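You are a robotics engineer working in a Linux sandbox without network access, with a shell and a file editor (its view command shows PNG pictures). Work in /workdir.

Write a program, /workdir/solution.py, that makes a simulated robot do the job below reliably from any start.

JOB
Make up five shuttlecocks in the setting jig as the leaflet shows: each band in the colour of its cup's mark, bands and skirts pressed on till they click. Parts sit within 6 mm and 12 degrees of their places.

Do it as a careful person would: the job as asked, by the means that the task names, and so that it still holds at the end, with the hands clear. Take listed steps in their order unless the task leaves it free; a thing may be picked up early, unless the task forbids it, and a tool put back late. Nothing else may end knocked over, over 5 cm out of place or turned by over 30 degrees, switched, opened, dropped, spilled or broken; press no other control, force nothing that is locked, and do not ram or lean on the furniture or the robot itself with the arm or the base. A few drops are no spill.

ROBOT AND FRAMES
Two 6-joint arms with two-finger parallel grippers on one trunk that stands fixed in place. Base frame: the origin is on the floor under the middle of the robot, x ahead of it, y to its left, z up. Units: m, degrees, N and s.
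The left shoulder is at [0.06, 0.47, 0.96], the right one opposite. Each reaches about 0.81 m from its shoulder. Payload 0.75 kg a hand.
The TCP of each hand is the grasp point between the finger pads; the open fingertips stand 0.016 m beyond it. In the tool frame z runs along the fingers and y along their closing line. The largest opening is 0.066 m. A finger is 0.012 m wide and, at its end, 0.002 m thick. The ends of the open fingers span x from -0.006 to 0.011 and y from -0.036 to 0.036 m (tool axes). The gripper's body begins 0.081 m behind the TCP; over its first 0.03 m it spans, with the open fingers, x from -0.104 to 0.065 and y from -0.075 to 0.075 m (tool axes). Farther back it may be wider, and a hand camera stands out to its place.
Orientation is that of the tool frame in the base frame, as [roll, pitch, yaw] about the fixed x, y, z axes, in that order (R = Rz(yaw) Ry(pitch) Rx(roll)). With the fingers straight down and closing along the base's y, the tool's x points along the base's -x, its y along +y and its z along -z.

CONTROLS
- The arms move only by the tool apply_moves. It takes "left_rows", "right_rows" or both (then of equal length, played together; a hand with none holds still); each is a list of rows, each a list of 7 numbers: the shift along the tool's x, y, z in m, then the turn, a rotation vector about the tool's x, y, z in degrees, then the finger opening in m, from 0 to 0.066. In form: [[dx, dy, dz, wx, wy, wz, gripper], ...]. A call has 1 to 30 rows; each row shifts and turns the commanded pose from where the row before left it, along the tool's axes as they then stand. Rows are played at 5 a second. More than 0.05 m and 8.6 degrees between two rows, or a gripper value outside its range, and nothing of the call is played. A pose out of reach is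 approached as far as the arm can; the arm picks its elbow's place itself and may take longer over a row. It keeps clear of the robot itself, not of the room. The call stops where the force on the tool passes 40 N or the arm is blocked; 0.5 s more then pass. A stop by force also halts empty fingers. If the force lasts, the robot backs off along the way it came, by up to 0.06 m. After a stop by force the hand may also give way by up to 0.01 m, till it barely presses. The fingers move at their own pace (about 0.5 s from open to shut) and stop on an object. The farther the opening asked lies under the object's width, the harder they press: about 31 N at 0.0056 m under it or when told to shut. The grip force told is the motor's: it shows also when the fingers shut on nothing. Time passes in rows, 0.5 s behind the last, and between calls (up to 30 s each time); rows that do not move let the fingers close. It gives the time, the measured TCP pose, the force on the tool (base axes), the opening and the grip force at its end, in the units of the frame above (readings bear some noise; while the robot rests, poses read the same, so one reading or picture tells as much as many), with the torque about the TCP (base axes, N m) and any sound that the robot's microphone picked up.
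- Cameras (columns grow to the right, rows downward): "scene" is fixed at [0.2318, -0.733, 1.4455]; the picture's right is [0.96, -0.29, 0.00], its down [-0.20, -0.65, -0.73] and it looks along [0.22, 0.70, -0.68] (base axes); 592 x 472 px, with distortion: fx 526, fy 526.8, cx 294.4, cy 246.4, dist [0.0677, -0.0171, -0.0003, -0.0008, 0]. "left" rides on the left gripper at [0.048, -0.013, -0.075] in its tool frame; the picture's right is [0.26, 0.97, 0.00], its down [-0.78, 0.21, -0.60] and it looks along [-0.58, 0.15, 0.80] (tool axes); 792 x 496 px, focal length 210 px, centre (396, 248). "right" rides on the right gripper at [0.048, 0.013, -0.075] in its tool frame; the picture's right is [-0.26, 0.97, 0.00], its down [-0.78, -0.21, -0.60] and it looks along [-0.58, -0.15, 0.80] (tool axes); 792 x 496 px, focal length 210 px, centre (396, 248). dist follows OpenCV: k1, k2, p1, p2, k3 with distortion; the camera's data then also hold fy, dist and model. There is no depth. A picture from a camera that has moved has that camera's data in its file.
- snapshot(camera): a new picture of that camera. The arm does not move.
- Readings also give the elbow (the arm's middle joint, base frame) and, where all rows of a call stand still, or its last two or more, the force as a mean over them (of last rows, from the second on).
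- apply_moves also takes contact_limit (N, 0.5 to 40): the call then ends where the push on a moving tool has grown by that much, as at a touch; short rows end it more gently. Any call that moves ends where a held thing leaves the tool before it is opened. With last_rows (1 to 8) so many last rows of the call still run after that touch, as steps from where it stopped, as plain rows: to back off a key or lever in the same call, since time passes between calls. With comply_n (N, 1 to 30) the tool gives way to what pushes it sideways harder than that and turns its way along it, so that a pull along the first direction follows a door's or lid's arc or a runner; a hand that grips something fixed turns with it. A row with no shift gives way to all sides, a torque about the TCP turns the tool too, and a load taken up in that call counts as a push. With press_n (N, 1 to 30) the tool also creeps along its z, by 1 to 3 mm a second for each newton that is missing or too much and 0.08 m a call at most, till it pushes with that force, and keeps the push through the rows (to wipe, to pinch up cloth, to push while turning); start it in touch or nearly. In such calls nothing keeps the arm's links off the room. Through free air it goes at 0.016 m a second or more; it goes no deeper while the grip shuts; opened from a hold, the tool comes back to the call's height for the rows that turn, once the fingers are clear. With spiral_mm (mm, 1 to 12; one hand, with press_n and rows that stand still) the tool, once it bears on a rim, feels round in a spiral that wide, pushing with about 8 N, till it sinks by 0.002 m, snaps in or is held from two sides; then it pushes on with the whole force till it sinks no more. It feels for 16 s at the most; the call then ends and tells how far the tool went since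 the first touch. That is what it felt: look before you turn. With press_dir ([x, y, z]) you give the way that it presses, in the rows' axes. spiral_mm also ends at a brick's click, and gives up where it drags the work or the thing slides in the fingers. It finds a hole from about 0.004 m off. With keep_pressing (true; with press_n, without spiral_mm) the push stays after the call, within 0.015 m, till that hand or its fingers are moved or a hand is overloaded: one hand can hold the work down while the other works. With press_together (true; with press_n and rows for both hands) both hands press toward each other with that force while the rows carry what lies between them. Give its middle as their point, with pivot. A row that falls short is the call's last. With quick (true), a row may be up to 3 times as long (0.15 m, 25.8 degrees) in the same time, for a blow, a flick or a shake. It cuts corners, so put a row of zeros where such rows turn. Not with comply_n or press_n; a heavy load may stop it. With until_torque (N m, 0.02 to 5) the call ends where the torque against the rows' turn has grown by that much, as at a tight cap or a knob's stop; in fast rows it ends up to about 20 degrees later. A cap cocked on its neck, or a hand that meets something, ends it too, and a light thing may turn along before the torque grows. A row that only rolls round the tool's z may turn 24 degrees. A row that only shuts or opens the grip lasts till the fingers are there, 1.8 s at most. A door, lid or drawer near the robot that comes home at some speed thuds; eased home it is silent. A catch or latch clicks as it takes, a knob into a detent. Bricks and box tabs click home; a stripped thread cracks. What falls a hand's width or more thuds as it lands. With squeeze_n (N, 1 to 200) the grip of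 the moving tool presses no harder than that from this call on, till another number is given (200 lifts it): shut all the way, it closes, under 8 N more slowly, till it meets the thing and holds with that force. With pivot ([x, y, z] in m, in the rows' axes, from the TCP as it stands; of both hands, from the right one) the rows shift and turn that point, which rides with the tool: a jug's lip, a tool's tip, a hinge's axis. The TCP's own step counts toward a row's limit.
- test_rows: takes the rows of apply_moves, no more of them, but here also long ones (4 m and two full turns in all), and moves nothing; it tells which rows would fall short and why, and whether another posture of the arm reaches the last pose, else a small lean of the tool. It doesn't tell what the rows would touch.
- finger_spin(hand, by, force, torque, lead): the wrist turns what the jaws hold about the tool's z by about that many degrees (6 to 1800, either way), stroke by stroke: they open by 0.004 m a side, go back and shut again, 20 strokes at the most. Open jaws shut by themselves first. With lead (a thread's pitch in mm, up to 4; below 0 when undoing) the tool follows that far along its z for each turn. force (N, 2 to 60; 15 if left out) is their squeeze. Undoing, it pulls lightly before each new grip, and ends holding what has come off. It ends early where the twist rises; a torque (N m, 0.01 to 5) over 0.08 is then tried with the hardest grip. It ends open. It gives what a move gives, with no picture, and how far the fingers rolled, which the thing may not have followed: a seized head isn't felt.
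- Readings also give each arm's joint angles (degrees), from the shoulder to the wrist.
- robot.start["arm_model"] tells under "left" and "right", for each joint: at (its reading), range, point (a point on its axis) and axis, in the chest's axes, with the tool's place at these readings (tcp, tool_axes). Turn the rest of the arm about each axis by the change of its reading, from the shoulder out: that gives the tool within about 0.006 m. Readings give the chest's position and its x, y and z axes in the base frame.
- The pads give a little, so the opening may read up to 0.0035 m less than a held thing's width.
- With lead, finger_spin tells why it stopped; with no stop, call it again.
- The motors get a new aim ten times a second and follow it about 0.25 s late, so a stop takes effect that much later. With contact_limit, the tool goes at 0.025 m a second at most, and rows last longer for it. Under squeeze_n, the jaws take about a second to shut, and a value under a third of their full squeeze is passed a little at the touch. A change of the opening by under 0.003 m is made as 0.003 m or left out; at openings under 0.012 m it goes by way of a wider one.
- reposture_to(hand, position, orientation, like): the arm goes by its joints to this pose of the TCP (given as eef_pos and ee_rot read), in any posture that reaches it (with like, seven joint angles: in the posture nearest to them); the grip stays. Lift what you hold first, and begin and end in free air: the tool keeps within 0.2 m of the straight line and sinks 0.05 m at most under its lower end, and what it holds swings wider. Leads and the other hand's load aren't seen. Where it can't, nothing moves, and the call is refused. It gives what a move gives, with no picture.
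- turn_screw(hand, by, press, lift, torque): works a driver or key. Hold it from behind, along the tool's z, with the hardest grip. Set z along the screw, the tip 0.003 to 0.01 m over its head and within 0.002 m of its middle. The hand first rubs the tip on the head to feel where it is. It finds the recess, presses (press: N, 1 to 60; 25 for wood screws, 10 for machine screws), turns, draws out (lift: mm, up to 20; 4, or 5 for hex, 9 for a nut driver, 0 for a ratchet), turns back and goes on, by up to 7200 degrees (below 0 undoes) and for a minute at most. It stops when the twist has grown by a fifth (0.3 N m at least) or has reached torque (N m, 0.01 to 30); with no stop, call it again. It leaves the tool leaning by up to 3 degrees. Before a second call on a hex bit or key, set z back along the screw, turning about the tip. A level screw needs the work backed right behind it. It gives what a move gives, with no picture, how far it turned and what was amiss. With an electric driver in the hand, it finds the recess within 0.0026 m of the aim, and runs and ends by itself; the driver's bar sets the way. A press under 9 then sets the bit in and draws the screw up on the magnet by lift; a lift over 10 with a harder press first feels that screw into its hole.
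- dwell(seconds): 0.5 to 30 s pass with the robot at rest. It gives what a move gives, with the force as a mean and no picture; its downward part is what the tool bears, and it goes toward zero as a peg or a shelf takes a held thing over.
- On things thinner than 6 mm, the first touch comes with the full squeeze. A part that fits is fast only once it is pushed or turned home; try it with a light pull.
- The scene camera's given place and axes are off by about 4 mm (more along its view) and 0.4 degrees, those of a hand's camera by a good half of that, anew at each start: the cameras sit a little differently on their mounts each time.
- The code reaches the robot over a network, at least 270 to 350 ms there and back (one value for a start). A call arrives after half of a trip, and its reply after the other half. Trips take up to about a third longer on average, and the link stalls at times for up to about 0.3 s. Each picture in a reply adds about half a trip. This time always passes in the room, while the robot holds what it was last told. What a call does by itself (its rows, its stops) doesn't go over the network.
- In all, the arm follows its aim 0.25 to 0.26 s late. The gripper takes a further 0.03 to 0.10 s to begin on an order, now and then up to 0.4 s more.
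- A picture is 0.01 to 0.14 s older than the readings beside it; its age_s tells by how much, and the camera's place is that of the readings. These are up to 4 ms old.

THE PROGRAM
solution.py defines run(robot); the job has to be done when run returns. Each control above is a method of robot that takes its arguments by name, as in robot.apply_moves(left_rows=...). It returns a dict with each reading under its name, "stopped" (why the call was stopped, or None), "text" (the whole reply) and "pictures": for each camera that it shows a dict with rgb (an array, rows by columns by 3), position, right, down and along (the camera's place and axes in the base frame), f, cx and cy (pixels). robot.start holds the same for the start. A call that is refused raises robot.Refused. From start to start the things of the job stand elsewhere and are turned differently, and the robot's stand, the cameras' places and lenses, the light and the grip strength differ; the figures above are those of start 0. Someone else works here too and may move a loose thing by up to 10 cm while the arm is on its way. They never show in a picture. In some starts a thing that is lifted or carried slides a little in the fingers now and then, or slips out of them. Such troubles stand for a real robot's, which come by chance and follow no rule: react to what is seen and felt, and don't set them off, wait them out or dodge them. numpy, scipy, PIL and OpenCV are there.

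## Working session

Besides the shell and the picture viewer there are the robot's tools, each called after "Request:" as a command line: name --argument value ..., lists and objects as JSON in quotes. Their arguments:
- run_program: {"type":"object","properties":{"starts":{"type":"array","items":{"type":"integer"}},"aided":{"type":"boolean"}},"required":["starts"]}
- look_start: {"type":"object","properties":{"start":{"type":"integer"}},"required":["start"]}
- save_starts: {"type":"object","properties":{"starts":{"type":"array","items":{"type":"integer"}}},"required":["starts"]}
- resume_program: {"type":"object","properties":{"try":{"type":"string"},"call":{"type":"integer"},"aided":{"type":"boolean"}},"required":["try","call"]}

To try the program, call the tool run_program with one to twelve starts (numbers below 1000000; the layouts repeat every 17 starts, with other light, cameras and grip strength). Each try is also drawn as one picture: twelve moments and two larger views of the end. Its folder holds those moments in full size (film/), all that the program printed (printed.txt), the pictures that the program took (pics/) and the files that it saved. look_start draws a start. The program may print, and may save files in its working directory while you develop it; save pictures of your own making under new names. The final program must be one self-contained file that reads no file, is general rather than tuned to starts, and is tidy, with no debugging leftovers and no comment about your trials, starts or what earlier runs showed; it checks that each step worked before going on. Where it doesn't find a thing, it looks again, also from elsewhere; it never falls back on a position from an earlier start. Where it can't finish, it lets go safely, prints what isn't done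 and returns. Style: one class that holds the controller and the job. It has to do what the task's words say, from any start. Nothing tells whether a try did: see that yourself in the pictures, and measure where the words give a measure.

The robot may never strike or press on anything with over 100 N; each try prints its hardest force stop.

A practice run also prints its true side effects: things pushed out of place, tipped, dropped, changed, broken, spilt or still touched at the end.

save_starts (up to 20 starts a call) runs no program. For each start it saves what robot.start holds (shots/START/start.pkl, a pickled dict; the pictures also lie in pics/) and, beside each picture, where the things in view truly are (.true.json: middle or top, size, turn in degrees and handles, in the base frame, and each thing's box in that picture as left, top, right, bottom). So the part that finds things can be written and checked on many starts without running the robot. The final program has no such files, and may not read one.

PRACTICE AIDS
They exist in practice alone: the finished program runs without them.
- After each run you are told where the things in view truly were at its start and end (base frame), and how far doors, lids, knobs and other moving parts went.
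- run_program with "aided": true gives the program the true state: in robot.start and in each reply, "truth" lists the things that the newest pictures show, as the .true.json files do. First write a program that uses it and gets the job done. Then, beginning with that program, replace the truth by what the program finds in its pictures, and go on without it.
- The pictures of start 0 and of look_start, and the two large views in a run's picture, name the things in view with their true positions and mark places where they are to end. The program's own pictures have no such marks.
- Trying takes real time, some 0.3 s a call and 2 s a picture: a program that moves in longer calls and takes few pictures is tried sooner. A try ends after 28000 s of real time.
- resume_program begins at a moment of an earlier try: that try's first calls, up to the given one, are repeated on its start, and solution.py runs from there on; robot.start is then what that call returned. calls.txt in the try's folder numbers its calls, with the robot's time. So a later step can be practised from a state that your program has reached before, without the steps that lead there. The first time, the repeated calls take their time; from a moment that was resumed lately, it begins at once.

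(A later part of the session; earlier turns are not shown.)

```bash
cd /workdir && ls && wc -l src/*.py dev/*.py && cat mk.sh && cat src/a_geom.py src/b_model.py
```

```text
__pycache__
at.sh
dev
lg.sh
mk.sh
odd.sh
old
pics
runs
shots
solution.py
src
start0
sum.sh
tools_truth.py
   130 src/a_geom.py
   130 src/b_model.py
   276 src/c_vision.py
   135 src/d_plan.py
   251 src/e_core.py
   197 src/f_find.py
   111 src/g_route.py
   182 src/h_work.py
    28 dev/ba.py
    42 dev/ba2.py
    52 dev/base.py
    15 dev/cam.py
    27 dev/carve.py
    14 dev/d1.py
    16 dev/d2.py
    11 dev/d3.py
     2 dev/ed.py
    26 dev/em.py
    47 dev/fing.py
    32 dev/kin.py
    72 dev/lib.py
    12 dev/mont.py
     8 dev/near.py
    14 dev/ov.py
    28 dev/p1.py
     9 dev/pic.py
    16 dev/pp.py
    90 dev/reg.py
     6 dev/show.py
    11 dev/sk.py
    20 dev/st.py
    12 dev/t1.py
    15 dev/t2.py
    43 dev/t3.py
    14 dev/t4.py
    10 dev/t5.py
    22 dev/t6.py
    18 dev/t7.py
    17 dev/t8.py
    12 dev/w1.py
    17 dev/x1.py
    21 dev/x2.py
    38 dev/x3.py
    54 dev/x4.py
     9 dev/x5.py
     3 dev/x6.py
    15 dev/x7.py
    94 dev/x_base.py
     7 dev/z.py
  2431 total
#!/bin/sh
cd /workdir
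if [ -n "$1" ]; then cat src/[a-y]_*.py dev/x_base.py dev/$1.py > solution.py; else cat src/*.py > solution.py; fi
python -m py_compile solution.py
"""Makes up five shuttlecocks in the setting jig: cork, band, skirt, then the cone.

Lengths are in mm, angles in radians and poses are 4 x 4 matrices, or stacks of them. The job is planned in the
station's frame: its origin lies on the table in line with the cork and band trays, x points to the jig, z up.
"""
import re
from collections import Counter
from copy import copy
from types import SimpleNamespace

import cv2
import numpy as np
from numpy.linalg import inv as inverse
from scipy.spatial.transform import Rotation

DEG = np.pi / 180
UP = np.array([0., 0., 1.])


# ---------------------------------------------------------------- poses and kinematics

SHOULDER = {'left': np.array([60., 470., 960.]), 'right': np.array([60., -470., 960.])}
UPPER_ARM, FOREARM, HAND = 305.85, 300., 199.7
OPEN = 66.


def turn(vector):
    return cv2.Rodrigues(np.array(vector, float))[0]


def in_plane(first, second, angle):
    axes = np.tile(np.eye(3), (*np.shape(angle), 1, 1))
    axes[..., first, first] = axes[..., second, second] = np.cos(angle)
    axes[..., second, first], axes[..., first, second] = np.sin(angle), -np.sin(angle)
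    return axes


def about_y(angle):
    return in_plane(2, 0, angle)


def about_z(angle):
    return in_plane(0, 1, angle)


def pose(place=(0, 0, 0), axes=np.eye(3)):
    result = np.zeros((*np.broadcast_shapes(np.shape(place)[:-1], axes.shape[:-2]), 4, 4))
    result[..., :3, :3], result[..., :3, 3], result[..., 3, 3] = axes, place, 1
    return result


def apply(frame, points):
    place = frame[..., None, :3, 3] if frame.ndim > 2 else frame[:3, 3]
    return np.asarray(points, float) @ frame[..., :3, :3].swapaxes(-1, -2) + place


def lifted(frame, height):
    return pose(np.multiply.outer(height, UP)) @ frame


def tilt_of(frame):
    return np.arccos(np.clip(frame[2, 2], -1, 1))


def nudge(step):
    """The pose that shifts by step[:3] and turns by the rotation vector step[3:]."""
    return pose(step[:3], turn(step[3:]))


def between(first, second):
    """The shift and the turn from one pose to another, in the axes that both are given in."""
    turned = Rotation.from_matrix(second[:3, :3] @ first[:3, :3].T).as_rotvec()
    return np.r_[second[:3, 3] - first[:3, 3], turned]


def carried_along(frame, before, after):
    """Moves a frame as a round thing has moved from one pose to another, leaving out any spin about its axis."""
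    return pose(after[:3, 3], turn(np.cross(before[:3, 2], after[:3, 2]))) @ pose(-before[:3, 3]) @ frame


def length(vectors):
    return np.linalg.norm(vectors, axis=-1)


def apart(first, second):
    """How far two poses lie from each other as seen from above."""
    return length(first[..., :2, 3] - second[..., :2, 3])


def unit(vectors):
    return vectors / np.maximum(length(vectors), 1e-9)[..., None]


def spread(*sigmas):
    return np.diag(np.square(np.hstack(sigmas), dtype=float))


def lattice(*values):
    """All combinations of the values, one to a row."""
    return np.stack(np.meshgrid(*values, indexing='ij'), -1).reshape(-1, len(values)).astype(float)


def forward(joints):
    """The tool's pose from the shoulder."""
    waist, shoulder, elbow, roll, pitch, spin = np.moveaxis(joints, -1, 0)
    upper = about_z(waist) @ about_y(shoulder)
    fore = upper @ about_y(elbow)
    axes = fore @ about_z(roll) @ about_y(pitch) @ about_z(spin)
    return pose(UPPER_ARM * upper[..., 2] + FOREARM * fore[..., 2] + HAND * axes[..., 2], axes)


def backward(tool):
    """The joints for a pose from the shoulder; the elbow is never stretched out straight."""
    x, y, z = np.moveaxis(tool[..., :3, 3] - HAND * tool[..., :3, 2], -1, 0)
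    elbow = np.arccos(np.clip((x * x + y * y + z * z - UPPER_ARM ** 2 - FOREARM ** 2) / (2 * UPPER_ARM * FOREARM), -.9, .975))
    shoulder = np.arctan2(np.hypot(x, y), z) - np.arctan2(FOREARM * np.sin(elbow), UPPER_ARM + FOREARM * np.cos(elbow))
    waist = np.arctan2(y, x)
    rest = about_y(-shoulder - elbow) @ about_z(-waist) @ tool[..., :3, :3]
    roll, pitch = np.arctan2(rest[..., 1, 2], rest[..., 0, 2]), np.arccos(np.clip(rest[..., 2, 2], -1, 1))
    rest = about_y(-pitch) @ about_z(-roll) @ rest
    return np.stack([waist, shoulder, elbow, roll, pitch, np.arctan2(rest[..., 1, 0], rest[..., 0, 0])], -1)


def weight_on(joints):
    """How much of the arm's weight each joint bears, on a scale of about one."""
    _, upper, elbow, roll, pitch, _ = np.moveaxis(joints, -1, 0)
    sine, cosine = np.sin(upper + elbow), np.cos(upper + elbow)
    fore = .7 * sine + .2 * (sine * np.cos(pitch) + cosine * np.cos(roll) * np.sin(pitch))
    return np.stack([0 * fore, np.sin(upper) + fore, fore, -sine * np.sin(roll) * np.sin(pitch),
                     cosine * np.sin(pitch) + sine * np.cos(roll) * np.cos(pitch), 0 * fore], -1)


# ---------------------------------------------------------------- what the station, the parts and the hand are like

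def circles(profile, count=32):
    """Points round the z axis at each (radius, height) of a profile."""
    angles = np.arange(count) * 2 * np.pi / count
    radius, height = np.array(profile, float).T[..., None]
    return np.stack([radius * np.cos(angles), radius * np.sin(angles), height + 0 * angles], -1).reshape(-1, 3)


def walk(corners, stride):
    """Points along a line through the corners, at most a stride apart."""
    return np.concatenate([np.linspace(start, end, int(length(np.subtract(end, start)) / stride) + 2)[:-1]
                           for start, end in zip(corners, corners[1:])] + [corners[-1:]])


def revolved(*profile):
    """Points all over a round thing."""
    return circles(walk(profile, 2), int(3 * max(profile)[0]))


def loft(stride, *sections):
    """Points all over a block that runs through rectangles, each given as (z, x from, x to, y from, y to)."""
    points, levels = [], walk(sections, 1.3 * stride)
    for number, (z, *sides) in enumerate(levels):
        xs, ys = (np.linspace(low, high, int((high - low) / stride) + 2) for low, high in (sides[:2], sides[2:]))
        ends = number in (0, len(levels) - 1)
        points += [lattice(xs, ys, z)] if ends else [lattice(xs, sides[2:], z), lattice(sides[:2], ys, z)]
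    return np.concatenate(points)


TABLE_HEIGHT = 740.
CUPS = [(130, y) for y in (188, 104, 20, -64, -148)]
CUP = revolved((0, 8), (13.3, 8), (13.3, 22.8), (17.5, 22.8))
COLOURS = ('red', 'green', 'blue')
# Plates: middle, half size, height of the top and of the edge that faces a camera, colour, colour around.
PLATES = [((130, 20), (39.9, 199.9), 6.1, 4.6, 'pale', 'table'), ((0, 120), (24, 125), 4, .3, 'tray', 'table'),
          ((0, -170), (24, 125), 4, .3, 'tray', 'table'), ((110, 350), (114, 66), 4, .3, 'tray', 'table')]
MARKS = [((x + side, y), (6.9, 19.9), 6.9, 6.9, 'mark', 'pale') for x, y in CUPS for side in (29, -29)]
LEAFLET = np.array([(0, -210, 0), (0, 210, 0), (148, 210, 257), (148, -210, 257), (200, 210, 0), (200, -210, 0)], float)

# The parts are round, and profiles give (radius, height) from a part's foot up.
# size: how large it is; bulk: the height of its widest part; lying: the tilts at which it can come to rest.
# pieces: the convex pieces that make its outline, each with how far its colour goes inward; slop: how ragged that is.
# rings: circles on it, as radius (below zero round a hole), height, both layers, depth, slop and shading.
# blur: the shift and the degrees by which the hand's camera can misjudge it between the fingers.
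# seats: its places on the tray; holder: their shape. Its foot is at seated there and at fitted in the jig, and from
# entry above that it has to be in line.
KINDS = {
    'cork': SimpleNamespace(
        shape=revolved((0, 0), (4, 0), (11, 5.5), (13, 12), (13, 17), (12, 22.6), (0, 22.6)),
        height=22.6, size=26., bulk=12., lying=(90, 30, 60, 180), colour='cork', slop=.3, blur=(1.4, 4),
        pieces=[(6, [(4, -1.5), (8.3, .9), (11, 3.9), (12.4, 6.9), (13, 10.9), (13, 16.7), (11.7, 22)])],
        rings=[(11.4, 22, 'tan', 'not tan', 5, .8, -1), (-6, 22, 'tan', 'dark', 5, .1, 0)],
        seats=[(0, y) for y in (216, 168, 120, 72, 24)], holder=revolved((0, 6), (12, 6), (12, 11), (14.5, 11)),
        seated=6., fitted=8.4, entry=10.),
    'band': SimpleNamespace(
        shape=revolved((13, 0), (13, 5.7)),
        height=5.7, size=20., bulk=3., lying=(30, 90), colour='mark', blur=(3.5, 12),
        pieces=[], rings=[(12.5, 2.85, None, None, 3, .2, 0)],
        seats=[(0, y) for y in (-74, -122, -170, -218, -266)], holder=revolved((0, 19), (10, 19), (10, 16), (13, 16)),
        seated=16., fitted=25., entry=6.),
    'skirt': SimpleNamespace(
        shape=revolved((0, 0), (5.5, 0), (5.5, 5.2), (12.8, 5.2), (32, 63), (30, 67)),
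        height=67., size=60., bulk=52., lying=(72, 45, 180), colour='pale', slop=.8, blur=(.5, 1),
        pieces=[(20, [(12.8, 5.2), (31.2, 55), (33, 64), (31, 67)])],
        rings=[(14.5, 18, 'thread', 'thread', 3, .1, 0), (18.25, 30.2, 'thread', 'thread', 3, .1, 0)],
        seats=[(65, 308), (155, 308), (20, 392), (110, 392), (200, 392)],
        holder=revolved((0, 7), (8, 7), (8, 12), (15, 12)), seated=7., fitted=25.6, entry=5.2),
    'cone': SimpleNamespace(
        shape=revolved((0, 0), (14, 0), (18.4, 15), (3.6, 15), (3.6, 50), (8.3, 50), (8.3, 69.5), (0, 69.5)),
        height=69.5, size=40., bulk=12., lying=(101, 74), colour='orange', slop=.2, blur=(5, 4),
        pieces=[(18, [(14, 0), (18.4, 15)]), (4, [(3.6, 15), (3.6, 50)]), (8, [(8.3, 50), (8.3, 69.5)])], rings=[],
        seats=[], holder=None, seated=0., fitted=42., entry=11.)}
# The leaflet's order: the first shuttlecock on its own, then the other four, one kind of part after the other.
# The tall parts begin at the end that is farthest from where they are kept.
STEPS = [(kind, 0) for kind in KINDS] + [(kind, 5 - cup if kind == 'skirt' else cup) for kind in KINDS for cup in range(1, 5)]

# Colours as log(G / R) and log(B / G), counted from the table's, and how far they may stray.
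HUES = {'table': (0, 0, .2), 'tray': (0, .5, .35), 'pale': (-.29, .24, .22), 'red': (-1.6, .25, .9),
        'green': (.7, -.4, .65), 'blue': (.45, .9, .6), 'orange': (-1.1, -.8, .8), 'tan': (-.55, -.05, .3)}
LAYERS = [*HUES, 'mark', 'cork', 'dark', 'thread']

HAND_CAMERA = {'left': pose((47.6, -12.25, -74.87), about_z(-14.83 * DEG) @ about_y(-36.63 * DEG) @ about_z(90 * DEG)),
               'right': pose((47.58, 11.98, -74.36), about_z(14.84 * DEG) @ about_y(-36.63 * DEG) @ about_z(90 * DEG))}
# The finger on the tool's +y side, counted from its pad: its crisp edges, and the corners of a hull round it.
FINGER_EDGES = [((-2.9, .27, 12.65), (-23.03, 5.79, -43.85), 24), ((5.1, .03, 16.11), (.55, -.03, 16.02), 4),
                ((15.74, 17.85, -21.53), (8.83, 3.84, 11.83), 16)]
FINGER_HULL = np.array([(-2, 0, 16), (8, 0, 16), (8, 2.1, 16), (-2, 2.1, 16), (-26, 6.4, -51), (29, 6, -51),
                        (17, 20, -25), (-15, 27, -40), (19, 27, -38)], float)
FINGERTIPS = np.array([2.8, 0, 16])
FINGER_ROOT = lattice((-27, 29), (6, 27), (-48, -74))
PALM = lattice((-116, 25), (-100, 100), (-74, -110))
FINGER = loft(6, (16, -2, 8, 0, 2), (-40, -22, 26, 5, 27), (-74, -27, 29, 6, 27))
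BODY = np.concatenate([loft(10, (-74, -41, 27, -77, 77), (-110, -41, 27, -77, 77)),
                       loft(10, (-70, 27, 66, -25, 25), (-111, 27, 66, -25, 25)),
                       loft(10, (-90, -116, -41, -23, 23), (-140, -116, -41, -23, 23)),
                       loft(16, (-110, -35, 35, -35, 35), (-230, -35, 35, -35, 35))])


def hand_shape(opening):
    finger = FINGER + (0, opening / 2, 0)
    return np.concatenate([finger, finger * (1, -1, 1), BODY])


def hand_hulls(opening):
    """What its own camera sees of a hand."""
    return [PALM] + [(hull + (0, opening / 2, 0)) * (1, side, 1) for hull in (FINGER_HULL, FINGER_ROOT) for side in (1, -1)]


def layer(name):
    """The index of a colour layer of a picture; 'not red' stands for all that isn't red."""
    return LAYERS.index(name[4:]) + len(LAYERS) if name.startswith('not ') else LAYERS.index(name)


def station_edges():
    """Points along the plates' edges: x, y, both heights, outward direction, depth of the plate, both layers."""
    rows = []
    for middle, half, top, facing, inside, outside in PLATES + MARKS:
        for out in np.array([(1, 0), (-1, 0), (0, 1), (0, -1)]):
            along = abs(out[::-1])
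            count = int(along @ half)
            for part in (np.arange(count) + 1) / (count + 1) * 2 - 1:
                rows.append([*(middle + (out + part * along) * half), top, facing, *out, abs(out) @ half,
                             layer(inside), layer(outside)])
    return np.array(rows)


STATION_EDGES = station_edges()
```

```bash
cd /workdir && cat src/c_vision.py
```

```text
# ---------------------------------------------------------------- pictures

def develop(picture, table=None):
    """Turns a picture into a pinhole view with soft colour layers; table is the table's hue, if it is known."""
    focal = np.array([picture['f'], picture.get('fy', picture['f'])])
    centre = np.array([picture['cx'], picture['cy']]) - .5
    rgb = np.asarray(picture['rgb'], np.float32)
    if 'dist' in picture:
        lens = np.array([[focal[0], 0, centre[0]], [0, focal[1], centre[1]], [0, 0, 1]])
        rgb = cv2.undistort(rgb, lens, np.array(picture['dist'], float))
    rgb = cv2.GaussianBlur(rgb, (0, 0), .8)
    red, green, blue = cv2.split(np.log(rgb + 4))
    first, second = green - red, blue - green
    bare = (first - second > .25) & (first > 0) & (second < .1) & (rgb[..., 1] > 45)
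    if table is not None:
        bare &= np.hypot(first - table[0], second - table[1]) < .15
    if bare.sum() > 3000:
        table = [float(np.median(channel[bare][::7])) for channel in (first, second, rgb[..., 1])]
    table = table or [.29, -.24, 120.]
    first, second = first - table[0], second - table[1]
    light = np.maximum(np.maximum(rgb[..., 0], rgb[..., 1]), rgb[..., 2]) / table[2]
    lit = np.clip((light - .25) / .15, 0, 1)
    maps = {name: np.clip(2 - 2 / stray * cv2.magnitude(first - a, second - b), 0, 1) * lit
            for name, (a, b, stray) in HUES.items()}
    maps['mark'] = np.maximum(np.maximum(maps['red'], maps['green']), maps['blue'])
    maps['tan'] = np.maximum(maps['tan'], (rgb[..., 0] > 238) & (rgb[..., 2] < rgb[..., 1] - 12) & (maps['orange'] < .5))
    maps['cork'] = np.minimum(maps['pale'] + maps['tan'] + (rgb.min(2) > 225), 1)
    maps['dark'] = np.clip((.65 - light) / .15, 0, 1)
    maps['thread'] = np.minimum(light / 2, 1)
    return SimpleNamespace(rgb=rgb, light=light, layers=np.array([maps[name] for name in LAYERS]), table=table,
                           focal=focal, centre=centre, clear=np.pad(np.ones(np.subtract(light.shape, 2), np.uint8), 1))


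def project(view, points):
    """The pixels of points that are given in the camera's frame."""
    return points[..., :2] / np.maximum(points[..., 2:], 1.) * view.focal + view.centre


def fill_hull(mask, pixels, value=1):
    corners = cv2.convexHull(np.round(np.clip(pixels, -9000, 9000) * 8).astype(np.int32))
    cv2.fillConvexPoly(mask, corners, value, cv2.LINE_8, 3)


def covered(view, clouds):
    """A view in which nothing is looked for within the hulls of these sets of points."""
    mask = np.zeros_like(view.clear)
    for points in clouds:
        points = apply(inverse(view.pose), points)
        if points[:, 2].max() > 5:
            fill_hull(mask, project(view, points[points[:, 2] > 5]))
    return SimpleNamespace(**{**vars(view), 'clear': view.clear & ~cv2.dilate(mask, np.ones((5, 5), np.uint8))})


def cells(view, pixels):
    return tuple(np.clip(pixels[..., 1 - axis] + .5, 0, view.clear.shape[axis] - 1).astype(int) for axis in (0, 1))


def visible(view, pixels):
    return view.clear[cells(view, pixels)]


def share(view, pixels, layers):
    """How far the pixels belong to the given layers; zero outside the picture and where it is covered."""
    row, column = cells(view, pixels)
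    return abs((layers >= len(LAYERS)) - view.layers[layers % len(LAYERS), row, column]) * view.clear[row, column]


def pixels_of(view, points):
    """The pixels of points that are given in the station's frame."""
    return project(view, apply(inverse(view.pose), points))


def sample(image, pixels):
    return cv2.remap(image, pixels.astype(np.float32), None, cv2.INTER_LINEAR, borderMode=cv2.BORDER_REPLICATE)


def pixel_motion(view, frame, points):
    """The pixels of points that ride on a frame, and how they move when that frame is nudged."""
    seen = apply(frame, points)
    depth = np.maximum(seen[:, 2], 1.)[:, None, None]
    shift = (frame[:2, :3] - seen[:, :2, None] / depth * frame[2, :3]) * view.focal[:, None] / depth
    return project(view, seen), np.concatenate([shift, np.cross(points[:, None], shift)], 2)


def edge_set(view, frame, points, along, inside, outside, depth=50., slop=.1, shaded=0):
    """Describes the edge points that lie in the picture; seen along an edge, its inside is to the right.

    depth tells how far the inside colour goes on and slop how well the edge is known, both in mm. shaded is 1
    where shadows may fall outside the edge, and -1 where they may lie inside it.
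    """
    pixels, motion = pixel_motion(view, frame, points)
    distance = apply(frame, points)[:, 2]
    keep = (distance > 20) & (abs(pixels - view.centre) < view.centre + 20).all(1)
    normal = unit(np.einsum('nij,nj->ni', motion[:, :, :3], along)[:, ::-1] * (1, -1))
    scale = view.focal[0] / np.maximum(distance, 1)
    fields = dict(inside=inside, outside=outside, depth=depth * scale, sigma=np.hypot(.6, slop * scale), shaded=shaded)
    return SimpleNamespace(points=points[keep], pixels=pixels[keep], motion=motion[keep], normal=normal[keep],
                           **{name: np.broadcast_to(value, keep.shape)[keep] for name, value in fields.items()})


def margins(edges, most=2.5):
    """How far to both sides of the edges their colours are judged."""
    rings = np.isin(edges.outside, [layer(colour) for colour in COLOURS])
    return np.where(rings, edges.depth + 1.5, np.clip(edges.depth, 1.5, most))[:, None] * edges.normal


def agreement(view, pixels, out, inside, outside):
    """How well the colours either side of the pixels suit an edge.

    A cork also stands out by being brighter, a thread is brighter than both its sides, and a band is a line of colour.
    """
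    inner, outer = share(view, pixels - out, inside), share(view, pixels + out, outside)
    lines, bright = inside == outside, np.isin(inside, [layer('cork'), layer('tan')])
    if not (lines | bright).any():
        return inner * outer
    within, upon, without = (share(view, pixels + side * out, layer('thread')) for side in (-1, 0, 1))
    thread = np.clip(12 * (upon - np.maximum(within, without)), 0, 1)
    band = share(view, pixels, inside) * (1 - outer) * (1 - inner / 2)
    cork = inner * np.maximum(outer, np.clip(9.3 - 10 * without / (within + 1e-3), 0, 1))
    return np.select([inside == layer('thread'), lines, bright], [thread, band, cork], inner * outer) * (within * without > 0)


def find_edges(view, edges, reach):
    """How many pixels outward each edge truly lies, and whether it was found."""
    rings = (edges.inside == edges.outside) & (edges.inside != layer('thread'))
    reach += int(edges.depth[rings].max(initial=0))
    steps = np.arange(-reach - 4, reach + 4.1, .5)
    line = edges.pixels[:, None] + steps[:, None] * edges.normal[:, None]
    aside = edges.normal[:, None, ::-1] * (1., -1.)
    each, index = np.arange(len(line)), np.arange(8, len(steps) - 8)
    match = agreement(view, line[:, index], margins(edges)[:, None], edges.inside[:, None], edges.outside[:, None])
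    nearest = index[(match - .01 * abs(steps[index])).argmax(1)]
    match = match * (abs(index - nearest[:, None]) < 10)
    at = np.clip(np.round(match @ index / np.maximum(match.sum(1), 1e-6)).astype(int), index[0], index[-1])
    found = match[each, at - index[0]] > .4
    if rings.all():
        near = abs(steps - steps[at, None]) <= edges.depth[:, None] + 2
        colour = sample(view.layers[edges.inside[0]], line) * near
        return colour @ steps / (colour.sum(1) + 1e-6), found & (visible(view, line) >= near).all(1)
    colours = sample(view.rgb, line) + sample(view.rgb, line + aside) + sample(view.rgb, line - aside)
    within, without = colours[each, at - 5], colours[each, at + 5]
    shadow = unit(np.where(edges.shaded[:, None] > 0, without, within)) * abs(edges.shaded[:, None])
    contrast = without - within
    contrast = contrast - shadow * (contrast * shadow).sum(1, keepdims=True)
    level = np.einsum('nsc,nc->ns', colours, contrast)
    slope = np.pad(level[:, 4:] - level[:, :-4], ((0, 0), (2, 2)))
    threads, level = edges.inside == layer('thread'), colours.sum(2)
    slope[threads, 3:-3] = (2 * level[:, 3:-3] - level[:, 6:] - level[:, :-6])[threads]
    at = np.where(abs(np.arange(len(steps)) - at[:, None]) <= 4, slope, -np.inf).argmax(1)
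    before, peak, after = slope[each, at - 1], slope[each, at], slope[each, at + 1]
    found &= (peak >= before) & (peak >= after) & (edges.depth > 3)
    return steps[at] + np.clip(.25 * (before - after) / np.minimum(before - 2 * peak + after, -1e-6), -.5, .5), found


def rough_fit(sights, doubt, outline):
    """Searches the likely nudges of a frame for the one that puts the right colours on both sides of its edges."""
    random = np.random.default_rng(0)
    step, scatter, weight = np.zeros(6), doubt, inverse(doubt)
    for count, margin in ((2500, 10), (800, 7), (600, 5), (500, 4), (500, 3)):
        sets = [outline(view, frame @ nudge(step)) for view, frame in sights]
        motion = np.concatenate([edges.motion for edges in sets] or [[]])
        if not len(motion) or np.percentile(np.einsum('nij,jk,nik->n', motion, doubt, motion), 80) ** .5 < .6 * margin:
            continue
        some = slice(None, None, 1 + len(motion) // 350)
        tries = random.standard_normal((count, 6)) @ np.linalg.cholesky(scatter).T
        tries[0] = 0
        score = -.5 * ((tries + step) @ weight * (tries + step)).sum(1)
        for (view, _), edges in zip(sights, sets):
            pixels = edges.pixels[some] + np.tensordot(tries, edges.motion[some], (1, 2))
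            score += agreement(view, pixels, margins(edges, margin)[some], edges.inside[some], edges.outside[some]).sum(1)
        best = tries[np.argsort(-score)[:25]]
        step, scatter = step + best[0], (best - best[0]).T @ (best - best[0]) / len(best) + .003 * doubt
    return step


def fit(sights, doubt, outline):
    """Finds the nudge that lays an outline onto pictures, and the doubt that is left about it.

    Each sight is a view together with the pose that the outline's frame is believed to have in its camera.
    """
    step, weight = rough_fit(sights, doubt, outline), inverse(doubt)
    for reach in (5, 3, 2, 2):
        table = []
        for view, frame in sights:
            edges = outline(view, frame @ nudge(step))
            if len(edges.pixels) >= 5:
                offset, found = find_edges(view, edges, reach)
                rows = np.c_[np.einsum('ni,nij->nj', edges.normal, edges.motion), offset] / edges.sigma[:, None]
                table.append(np.c_[rows, found, visible(view, edges.pixels) * (found | (edges.depth > 3))])
        if not table:
            return SimpleNamespace(step=np.zeros(6), doubt=doubt, hits=0, shown=0, quality=0.)
        table, change = np.concatenate(table), np.zeros(6)
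        rows, (offset, found, shown) = table[:, :6], table[:, 6:].T
        for width in (reach, reach, 1.5, 1., .8, .8):
            trust = found / (1 + ((offset - rows @ change) / width) ** 2)
            known = rows.T @ (rows * trust[:, None]) + weight
            change = np.linalg.solve(known, rows.T @ (trust * offset) - weight @ step)
        step = step + change
    hits = found @ (abs(offset - rows @ change) < 1.5)
    return SimpleNamespace(step=step, doubt=inverse(known), hits=int(hits), shown=int(shown.sum()), quality=hits / (shown.sum() + 5))


def likeness(views, outline, places, margin=2.5):
    """For poses that lie close together: how much of the outline is borne out, and how many of its points show."""
    borne, shown = np.zeros((2, len(places)))
    for view in views:
        frames = inverse(view.pose) @ places
        edges = outline(view, frames[len(frames) // 2])
        pixels, out = project(view, apply(frames, edges.points)), margins(edges, margin)
        borne += agreement(view, pixels, out, edges.inside, edges.outside).sum(1)
        shown += (visible(view, pixels + out) & visible(view, pixels - out)).sum(1)
    return borne / (shown + 10), shown


def station_outline(tool):
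    """The station's edges as they ride on a frame whose pose in the station is believed to be tool."""
    def outline(view, frame):
        eye = tool @ inverse(frame)
        ends = [project(view, apply(inverse(eye), STATION_EDGES[:, :3] + STATION_EDGES[:, [5, 4, 4]] * (way, -way, 0)))
                for way in (1, -1)]
        table = STATION_EDGES[np.arange(len(STATION_EDGES)) * .618034 % 1 < length(ends[0] - ends[1]) / 5]
        facing = ((eye[:2, 3] - table[:, :2]) * table[:, 4:6]).sum(1) > 0
        side = facing & (table[:, 2] != table[:, 3])
        points = np.c_[table[:, :2], np.where(facing, table[:, 3], table[:, 2])]
        out = np.c_[table[:, 4:6], np.zeros(len(table))]
        slant = length(np.cross(unit(eye[:3, 3] - points), out))
        return edge_set(view, frame, apply(inverse(tool), points), np.cross(out, UP) @ tool[:3, :3], table[:, 7].astype(int),
                        table[:, 8].astype(int), table[:, 6] * slant, np.where(side, 1., .3), np.where(side, -1, 1))
    return outline


def finger_outline(opening):
    points, along = [], []
    for side in (1, -1):
        for start, end, count in FINGER_EDGES:
            points += list((np.linspace(start, end, count) + (0, opening / 2, 0)) * (1, side, 1))
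            along += count * [np.subtract(start, end) * (1, side, 1) * side]
    return lambda view, frame: edge_set(view, frame, np.array(points), np.array(along), layer('dark'), layer('not dark'))


def part_outline(kind, colour=None, floor=-1.):
    """The edges and lines that a part shows above a height, as they ride on its own frame."""
    model = KINDS[kind]
    pieces = [(circles(profile), depth) for depth, profile in model.pieces]

    def outline(view, frame):
        hulls, rows, eye = [], [], inverse(frame)[:3, 3]
        for points, depth in pieces:
            pixels = project(view, apply(frame, points))
            order = cv2.convexHull(pixels.astype(np.float32), returnPoints=False)[:, 0]
            order = np.r_[order, order[0]]
            hulls.append((points[order], pixels[order], depth))
        for points, pixels, depth in hulls:
            walked = np.r_[0, np.cumsum(length(np.diff(pixels, axis=0)) + 1e-6)]
            stops = np.linspace(0, walked[-1], int(np.clip(walked[-1] / 2.5, 4, 120)), endpoint=False)
            spots = np.transpose([np.interp(stops, walked, column) for column in points.T])
            keep, seen = spots[:, 2] > floor, project(view, apply(frame, spots))
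            for _, corners, _ in hulls:
                if corners is not pixels:
                    normals = unit(np.diff(corners, axis=0)[:, ::-1] * (1, -1))
                    keep &= (seen @ normals.T - (corners[1:] * normals).sum(1)).max(1) > 3
            along = np.diff(points, axis=0)[np.searchsorted(walked, stops, 'right') - 1]
            look = layer(model.colour), layer('not ' + model.colour), depth, model.slop, 0
            rows.append(np.c_[spots, along, np.tile(look, (len(spots), 1))][keep])
        for radius, height, inside, outside, *look in model.rings:
            sight = eye - height * UP
            if inside == 'tan' and unit(sight)[2] < .25 or inside == 'thread' and length(sight) > view.focal[0]:
                continue
            spots = circles([(radius, height)], int(np.clip(3.5 * abs(radius) * view.focal[0] / length(sight), 4, 72)))
            look = layer(inside or colour), layer(outside or colour), *look
            rows.append(np.c_[spots, np.sign(radius) * np.cross(spots, UP), np.tile(look, (len(spots), 1))])
        rows = np.concatenate(rows)
        return edge_set(view, frame, rows[:, :3], rows[:, 3:6], *rows[:, 6:8].T.astype(int), *rows[:, 8:].T)
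    return outline
```

```bash
cd /workdir && cat src/d_plan.py src/e_core.py
```

```text
# ---------------------------------------------------------------- heights, grasps and postures

CELL = 2
GROUND = lattice(np.arange(-160, 700, CELL), np.arange(-720, 720, CELL), 0).reshape(-1, 1440 // CELL, 3)
# The arms work within these joint angles, well away from their stops and from a straight elbow or wrist.
LOWEST, HIGHEST = np.array([(-130, -20, 27, -100, 22, -160), (130, 79.5, 138, 100, 118, 160)]) * DEG
# The travel that the shoulder has to have left for pressing.
RESERVE = 3 * DEG
SPINS = pose(axes=about_z(np.arange(0, 360, 12) * DEG))
# Prices weigh one way of doing a thing against another: one more putting down, and coming within a margin of a thing.
RELAY_PRICE = 4.
MARGINS = ((2, np.inf), (6, 3), (12, 1))


def under(points):
    """The cells of a height map that lie under points."""
    return tuple(np.clip((points[..., axis] - GROUND[0, 0, axis]) / CELL + .5, 0, GROUND.shape[axis] - 1).astype(int)
                 for axis in (0, 1))


def heaped(heights, clouds):
    heights = heights.copy()
    for points in clouds:
        np.maximum.at(heights, under(points), points[:, 2])
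    return heights


def widened(image, by):
    return cv2.dilate(image, cv2.getStructuringElement(cv2.MORPH_ELLIPSE, (2 * (by // CELL) + 1,) * 2))


def with_margins(heights):
    return [widened(heights, margin) for margin, _ in MARGINS]


def gap(heights, points):
    return (points[..., 2] - heights[under(points)]).min(-1)


def station_heights():
    heights = np.zeros(GROUND.shape[:2], np.float32)
    for middle, half, top, *_ in PLATES:
        heights[(abs(GROUND[..., :2] - middle) <= half).all(-1)] = top
    return heaped(heights, [CUP + (*cup, 0) for cup in CUPS]
                  + [kind.holder + (*seat, 0) for kind in KINDS.values() for seat in kind.seats])


def in_jig(kind, cup):
    return pose((*CUPS[cup], KINDS[kind].fitted))


def seats_for(kind):
    return [pose((*seat, KINDS[kind].seated)) for seat in KINDS[kind].seats]


def body(part):
    return apply(part.pose, KINDS[part.kind].shape)


def middle(part):
    return apply(part.pose, KINDS[part.kind].bulk * UP)


def resting(heights, kind, spots, axes):
    """The poses of a part that is turned this way and let down with its middle over each spot."""
    places = pose(np.c_[spots, np.zeros(len(spots))], axes) @ pose(-KINDS[kind].bulk * UP)
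    return lifted(places, -gap(heights, apply(places, KINDS[kind].shape[::7])))


def sits(part, place):
    """Whether a part is at a place, by a good margin."""
    half = KINDS[part.kind].height / 2 * UP
    return length(apply(part.pose, half) - apply(place, half)) < 4.2 and tilt_of(inverse(place) @ part.pose) < 10 * DEG


def settled(heights, seats, kind, place):
    """Rounds a measured pose off to a seat or to standing upright, where it is close to that."""
    centre = place @ pose(KINDS[kind].bulk * UP)
    if tilt_of(place) > (12 if kind == 'band' else 6) * DEG:
        return place
    seats = [seat for seat in seats if apart(seat, centre) < 2.5]
    upright = seats[0] if seats else resting(heights, kind, centre[None, :2, 3], np.eye(3))[0]
    return upright if abs(upright[2, 3] - place[2, 3]) < 4 else place


def wobble(height, axes, shifts, turns):
    """The doubt about a part that may be shifted and turned along these axes about a point of its own axis."""
    effect = np.kron(np.eye(2), axes)
    effect[:3] += np.cross(height * UP, effect[3:], axisb=0, axisc=0)
    return effect @ spread(shifts, np.multiply(turns, DEG)) @ effect.T


def contact(degrees, height, depth, width, opening, shift=0., aside=0., steepest=35):
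    """A way for the fingers to meet a part across its axis, with the tool leaning from that axis by so many degrees.

    They meet it at a height of its axis, at a depth along the tool, and come in from aside; held is its pose in the tool.
    """
    tilt, aside = degrees * DEG, aside if degrees < 0 else -aside
    held = pose((FINGERTIPS[0] + shift * np.sin(tilt), 0, depth)) @ inverse(pose(height * UP, about_y(np.pi - tilt)))
    hand = np.r_[hand_shape(opening), hand_shape(min(width + 9, OPEN))[:2 * len(FINGER)] + aside * held[:3, 0]]
    return SimpleNamespace(held=held, height=height, width=width, opening=opening, aside=aside, hand=hand,
                           price=min((degrees / 30) ** 2, 1.1 + abs(degrees) / 100), fits=abs(degrees) < steepest)


def grasp(kind, degrees):
    """Where a part is held: near its top, or at its foot if the tool comes from that end."""
    if kind == 'cork':
        return contact(degrees, 20.5, 13, 24, 38, shift=3) if abs(degrees) < 35 else contact(degrees, 14, 10, 25, 44)
    if kind == 'band':
        return contact(degrees, 3.4 + 2.2 * abs(np.sin(degrees * DEG)), 13, 26.5, 38, shift=4)
    if abs(degrees) > 110:
        return contact(degrees, 10, 10, 29, 50) if kind == 'skirt' else contact(degrees, 11, 10, 35, 52)
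    if kind == 'skirt':
        return contact(degrees, 64, 7, 61, OPEN, aside=17 * (abs(degrees) < 50), steepest=60)
    return contact(degrees, 62, 11, 16, 40, steepest=50)


TILTS = [0] + [side * degrees for degrees in (8, 15, 21, 27, 33, 40, 48, 56, 70, 85, 100, 120, 135, 150) for side in (1, -1)]
GRASPS = {kind: [grasp(kind, degrees) for degrees in TILTS if kind != 'band' or abs(degrees) < 90] for kind in KINDS}
# The fingertips press a band on its upper edge, and a skirt from within its rim.
PRESSES = {'band': [contact(degrees, 5.7, 16, 14, 23) for degrees in TILTS if abs(degrees) < 50],
           'skirt': [contact(degrees, 67, -4, 15, 40) for degrees in TILTS if abs(degrees) < 50]}


def strain(joints):
    """How awkward postures are, such as with the wrist low over the robot's base; infinite where an arm isn't to go."""
    room = np.minimum(joints - LOWEST, HIGHEST - joints).min(-1)
    price = (joints[..., 3] / (50 * DEG)) ** 2 + (joints[..., 5] / (90 * DEG)) ** 2 + .4 * np.exp(-abs(room) / (4 * DEG))
    wrist = forward(joints) @ (0, 0, -HAND, 1)
    return np.where(room > 0, price + 8 * ((wrist[..., 0] < 175) & (wrist[..., 2] < 5)), np.inf)


FULL_JIG = [apply(in_jig(kind, cup), KINDS[kind].shape) for kind, cup in STEPS]


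# ---------------------------------------------------------------- the controller and the job

# What lies between an arm's readings and its true pose: joint offsets, sag, slack, a nudge of its base, one of its tool.
OFFSETS, SAG, SLACK, BASE, TOOL = (slice(first, first + 6) for first in range(0, 30, 6))
ARM_DOUBT = spread(np.array([1.5, 1, 1, 3.5, 2.5, 2, 0, .4, .5, .3, .4, 0, .05, .08, .08, .2, .25, .1]) * DEG,
                   [12, 12, 6, .4 * DEG, .4 * DEG, DEG, 1, 1, 1, .2 * DEG, .2 * DEG, 0])
# How far a joint's command has to lead it, by: nothing, the weight on it, the way it moves, that way times the weight.
LEAD = np.array([(0, 0, .15, 0), (0, -.82, .33, .36), (0, -.75, .48, 0),
                 (0, -.3, .13, 0), (0, -.1, .22, 0), (0, 0, .17, 0)]) * DEG
LEAD_SIGMA = np.array([(.03, 0, .05, 0), (.2, .2, .15, .15), (.2, .25, .15, .15),
                       (.08, .2, .06, 0), (.08, .15, .08, .05), (.05, 0, .08, 0)]) * DEG
STILL = np.array([.03, .03, .04, .1, .07, .3]) * DEG
STIFFNESS = np.array([40, 265, 220, 120, 120, 50]) * 1000.
SHOULDER_STOP = 81 * DEG
# How much of its outline has to be found for a part to count as seen: anywhere, where it was put, or where it was.
SURE, LIKELY, FAINT = .4, .3, .2
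# Where a part is tried, one after the other, until it goes in.
NUDGES = [(0, 0), (0, 0), (1, 0), (-1, 0), (0, 1), (0, -1)]
# The spots that a survey looks at, and the hand's height for each.
SURVEY = [(20, 380, 200), (170, 370, 200), (150, 170, 240), (0, 185, 130), (0, 75, 130),
          (0, -105, 120), (0, -230, 120), (170, -70, 240), (230, -330, 240), (20, -380, 200)]


def lead_terms(joints, way):
    weight = weight_on(joints)
    return np.stack([np.ones_like(weight), weight, way, way * abs(weight)], -1)


class ShuttleJob:
    def __init__(self, robot):
        self.robot = robot
        self.arms = [SimpleNamespace(name=name, side=side, errors=np.zeros(30), doubt=ARM_DOUBT, camera=HAND_CAMERA[name], table=None,
                                     joints=None, opening=OPEN, load=None, view=None, parked=False, adrift=False, lead=LEAD.copy(),
                                     lead_doubt=np.array([spread(row) for row in LEAD_SIGMA])) for side, name in enumerate(SHOULDER)]
        self.station = pose((0, 0, TABLE_HEIGHT))
        self.ground = station_heights()
        self.leaflet = None
        self.marks = []
        self.parts = []
        self.failures = []
        self.clicked = False
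        self.note(robot.start)

    # ------------------------------------------------------------ where the hands truly are

    def note(self, reply):
        """Takes over the readings of a reply."""
        self.clicked |= bool(re.search(r'heard:.*(snap|click)', reply['text']))
        for arm in self.arms:
            axes = Rotation.from_euler('xyz', reply[arm.name + '_ee_rot'], degrees=True).as_matrix()
            joints = backward(pose(np.array(reply[arm.name + '_eef_pos']) * 1000 - SHOULDER[arm.name], axes))
            if arm.joints is not None:
                kept = np.ones(30)
                kept[SLACK] = np.exp(-length(joints - arm.joints) / (60 * DEG))
                arm.errors, arm.doubt = arm.errors * kept, arm.doubt * np.outer(kept, kept) + ARM_DOUBT * (1 - kept ** 2)
            arm.joints, arm.width = joints, reply[arm.name + '_width'] * 1000
        return reply

    def base(self, arm, errors):
        return inverse(self.station) @ pose(SHOULDER[arm.name]) @ nudge(errors[BASE])

    def tool(self, arm, joints=None, errors=None):
        """The tool's true pose in the station, by default for the present readings."""
        joints, errors = arm.joints if joints is None else joints, arm.errors if errors is None else errors
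        links = joints + errors[OFFSETS] + errors[SLACK] + errors[SAG] * weight_on(joints)
        return self.base(arm, errors) @ forward(links) @ nudge(errors[TOOL])

    def joints_for(self, arm, tool):
        """The readings at which the tool truly has a pose."""
        errors = arm.errors
        links = backward(inverse(self.base(arm, errors)) @ tool @ inverse(nudge(errors[TOOL])))
        joints = links - errors[OFFSETS] - errors[SLACK]
        return joints - errors[SAG] * weight_on(joints)

    def snapshot(self, arm):
        """A view from a hand's camera, with the fingers marked as covering it."""
        view = develop(self.robot.snapshot(camera=arm.name)['pictures'][arm.name], arm.table)
        arm.table, view.pose = view.table, self.tool(arm) @ arm.camera
        return covered(view, [apply(self.tool(arm), hull) for hull in hand_hulls(arm.width)])

    def scene(self):
        picture = self.robot.snapshot(camera='scene')['pictures']['scene']
        view = develop(picture)
        axes = np.transpose([picture[axis] for axis in ('right', 'down', 'along')])
        view.pose = inverse(self.station) @ pose(np.array(picture['position']) * 1000, axes)
        return view

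    def look(self, arm):
        """Takes a picture and learns from the station's edges in it where the hand truly is."""
        view, tool = self.snapshot(arm), self.tool(arm)
        effect = np.array([between(np.eye(4), inverse(self.tool(arm, errors=arm.errors + 1e-4 * change)) @ tool)
                           for change in np.eye(30)]).T / 1e-4
        doubt = effect @ arm.doubt @ effect.T + spread([.15] * 3, [.07 * DEG] * 3)
        if arm.load:
            arm.load.pose = tool @ arm.held
        bare = covered(view, [body(part)[::5] for part in self.parts])
        match = fit([(bare, inverse(arm.camera))], doubt, station_outline(tool))
        view.placed = match.hits >= 40 and match.quality > .2
        if view.placed:
            gain = arm.doubt @ effect.T @ inverse(doubt)
            arm.doubt = arm.doubt - gain @ (doubt - match.doubt) @ gain.T
            arm.errors = arm.errors + gain @ match.step
            view.pose = self.tool(arm) @ arm.camera
        arm.view = view
        return view

    def calibrate_camera(self, arm):
        """Finds how the camera sits on the hand from the open fingers in its picture."""
        view = develop(self.robot.snapshot(camera=arm.name)['pictures'][arm.name])
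        frame = inverse(HAND_CAMERA[arm.name])
        match = fit([(view, frame)], spread([2.5] * 3, [.2 * DEG] * 3), finger_outline(arm.width))
        if match.quality > .5:
            arm.camera = inverse(frame @ nudge(match.step))
        return match.quality > .5

    # ------------------------------------------------------------ moving

    def reposture(self, arm, command):
        """Goes to a commanded pose through free air; afterwards the arm's command is known for certain."""
        self.note(self.robot.reposture_to(
            hand=arm.name, position=((command[:3, 3] + SHOULDER[arm.name]) / 1000).tolist(),
            orientation=Rotation.from_matrix(command[:3, :3]).as_euler('xyz', degrees=True).tolist()))
        arm.command, arm.adrift = command, False

    def play(self, arm, commands, **options):
        """Sends commanded poses as rows; tells whether all of them were played."""
        rows = []
        for command in commands:
            step = between(np.eye(4), inverse(arm.command) @ command)
            for pieces in range(int(max(length(step[:3]) / 48, length(step[3:]) / (8.4 * DEG))) + 1, 0, -1):
                step = between(np.eye(4), inverse(arm.command) @ command) / pieces
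                shift, degrees = step[:3].round(1), (step[3:] / DEG).round(2)
                rows.append([*(shift / 1000).tolist(), *degrees.tolist(), arm.opening / 1000])
                arm.command = arm.command @ nudge(np.r_[shift, degrees * DEG])
        for first in range(0, len(rows), 30):
            reply = self.note(self.robot.apply_moves(**{arm.name + '_rows': rows[first:first + 30]}, **options))
            if reply['stopped'] or 'approached as far' in reply['text']:
                arm.command, arm.adrift = forward(arm.joints), True
                return False
        return True

    def aim_for(self, arm, joints, way):
        """The commanded joints that bring the true ones to a place as they move this way."""
        return joints + (lead_terms(joints, way) * arm.lead).sum(-1)

    def learn_lead(self, arm, way, moved):
        """Refines the friction and droop of the joints that have just moved through free air."""
        terms, lead = lead_terms(arm.joints, way), backward(arm.command) - arm.joints
        for joint in np.flatnonzero(moved):
            doubt = arm.lead_doubt[joint] + spread(LEAD_SIGMA[joint] * .06)
            scatter = terms[joint] @ doubt @ terms[joint] + (.12 * DEG) ** 2
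            surprise = np.clip(lead[joint] - terms[joint] @ arm.lead[joint], -2 * scatter ** .5, 2 * scatter ** .5)
            gain = doubt @ terms[joint] / scatter
            arm.lead[joint] += gain * surprise
            arm.lead_doubt[joint] = doubt - np.outer(gain, gain) * scatter

    def ramp(self, arm, aim, stride):
        """Commands that lead evenly from the present one to these commanded joints."""
        count = int(length(between(arm.command, forward(aim))[:3]) / stride) + 1
        return list(forward(np.linspace(backward(arm.command), aim, count + 1)[1:]))

    def line(self, arm, start, goal):
        """The joints along a straight line between two true poses."""
        steps = np.linspace(0, 1, 12)[:, None] * between(start, goal)
        return self.joints_for(arm, pose(start[:3, 3] + steps[:, :3], Rotation.from_rotvec(steps[:, 3:]).as_matrix() @ start[:3, :3]))

    def follow(self, arm, legs, pace):
        """Moves through free air along lines of joints, slowly near their ends and by pace mm a row between."""
        path, ways, arm.trim = [], [], np.zeros(3)
        for leg in legs:
            strides = np.maximum(length(np.diff(forward(leg)[:, :3, 3], axis=0)), 220 * abs(np.diff(leg, axis=0)).max(1))
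            walked, stops = np.r_[0, np.cumsum(strides + 1e-6)], [0]
            first, last = 1 if leg is legs[0] else 6, .5 if leg is legs[-1] else 5
            while stops[-1] < walked[-1]:
                stops.append(stops[-1] + min(pace, first + stops[-1], last + (walked[-1] - stops[-1]) / 2))
            path += list(np.transpose([np.interp(stops[1:], walked, joint) for joint in leg.T]))
            change = leg[-1] - leg[0]
            ways += [np.sign(change) * (abs(change) > STILL)] * (len(stops) - 1)
        commands = list(forward(self.aim_for(arm, np.array(path), np.array(ways))))
        wind_up = self.ramp(arm, self.aim_for(arm, arm.joints, ways[0] * (0, .7, .6, 0, .3, 0)), 2.5)
        done = self.play(arm, wind_up + commands + commands[-1:])
        if done:
            self.learn_lead(arm, ways[-1], abs(change) > .5 * DEG)
        return done

    def move(self, arm, goal, pace=4.):
        return self.follow(arm, [self.line(arm, self.tool(arm), goal)], pace)

    def travel(self, arm, goal):
        """Rises as far as it takes to clear all things, swings across by the joints and comes straight down."""
        start, heights, shape = self.tool(arm), widened(self.heights(arm.load), 14), hand_shape(max(arm.width, arm.opening))
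        if arm.load:
            shape = np.r_[shape, apply(arm.held, KINDS[arm.load.kind].shape[::3])]
        for level in range(0, 450, 8):
            high = [lifted(end, max(level - end[2, 3], 0)) for end in (start, goal)]
            across = np.linspace(*self.joints_for(arm, np.array(high)), 40)
            if gap(heights, apply(self.tool(arm, across), shape)).min() > 12:
                break
        rise = [self.line(arm, start, high[0])] if level > start[2, 3] else []
        fall = [self.line(arm, high[1], goal)] if level > goal[2, 3] else []
        return self.follow(arm, rise + [across] + fall, 30)

    def push_step(self, arm, goal, push=0.):
        """A small step toward a true pose, with so many newtons downward on top of it."""
        start, joints = self.tool(arm), self.joints_for(arm, pose(arm.trim) @ goal)
        way = np.sign(joints - arm.joints) * (abs(joints - arm.joints) > 2 * STILL)
        lever = (forward(joints + 1e-4 * np.eye(6)) - forward(joints))[:, 2, 3] / 1e-4
        aim = self.aim_for(arm, joints, way) - push * lever / STIFFNESS
        aim[1] = min(aim[1], SHOULDER_STOP)
        commands = self.ramp(arm, aim, 1.5)
        done = self.play(arm, commands + 2 * commands[-1:])
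        if apart(start, self.tool(arm)) < .3:
            arm.trim = np.clip(arm.trim + between(self.tool(arm), goal)[:3] * (.6, .6, 0), -1.2, 1.2)
        return done

    def descend(self, arm, goal, gate, within):
        """Comes down to gate mm above a pose in small steps, each of which also works off the sideways error."""
        for _ in range(7):
            tool = self.tool(arm)
            above = tool[2, 3] - goal[2, 3]
            if above < gate + 1.2 and apart(tool, goal) < within:
                break
            if not self.push_step(arm, lifted(goal, np.clip(above - .3, gate - .7, max(gate, above - 2.5)))):
                return False
        return True

    def grip(self, arm, opening):
        arm.opening = min(opening, OPEN)
        return self.play(arm, [arm.command] * 2)

    def lookout(self, arm, bearing, reach, height, tilt):
        """A pose from the shoulder, facing inward by a bearing, in which the hand's camera overlooks the table."""
        heading = about_z(-np.sign(SHOULDER[arm.name][1]) * bearing)
        return pose(heading @ (reach, 0, TABLE_HEIGHT + height - SHOULDER[arm.name][2]), heading @ about_y(np.pi - tilt))

    def park(self, arm):
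        """Takes an arm out of the other one's way, high and clear of the work."""
        command = self.lookout(arm, 12 * DEG, 330, 230, 10 * DEG)
        if not (self.travel(arm, self.tool(arm, backward(command))) or self.travel(arm, self.tool(arm, backward(command)))):
            raise RuntimeError(f'the {arm.name} arm is blocked')
        self.reposture(arm, command)
        arm.parked = True

    def use(self, arm):
        """Leaves the table to one arm."""
        for other in self.arms:
            if other is not arm and not other.parked:
                self.park(other)
        arm.parked = False
```

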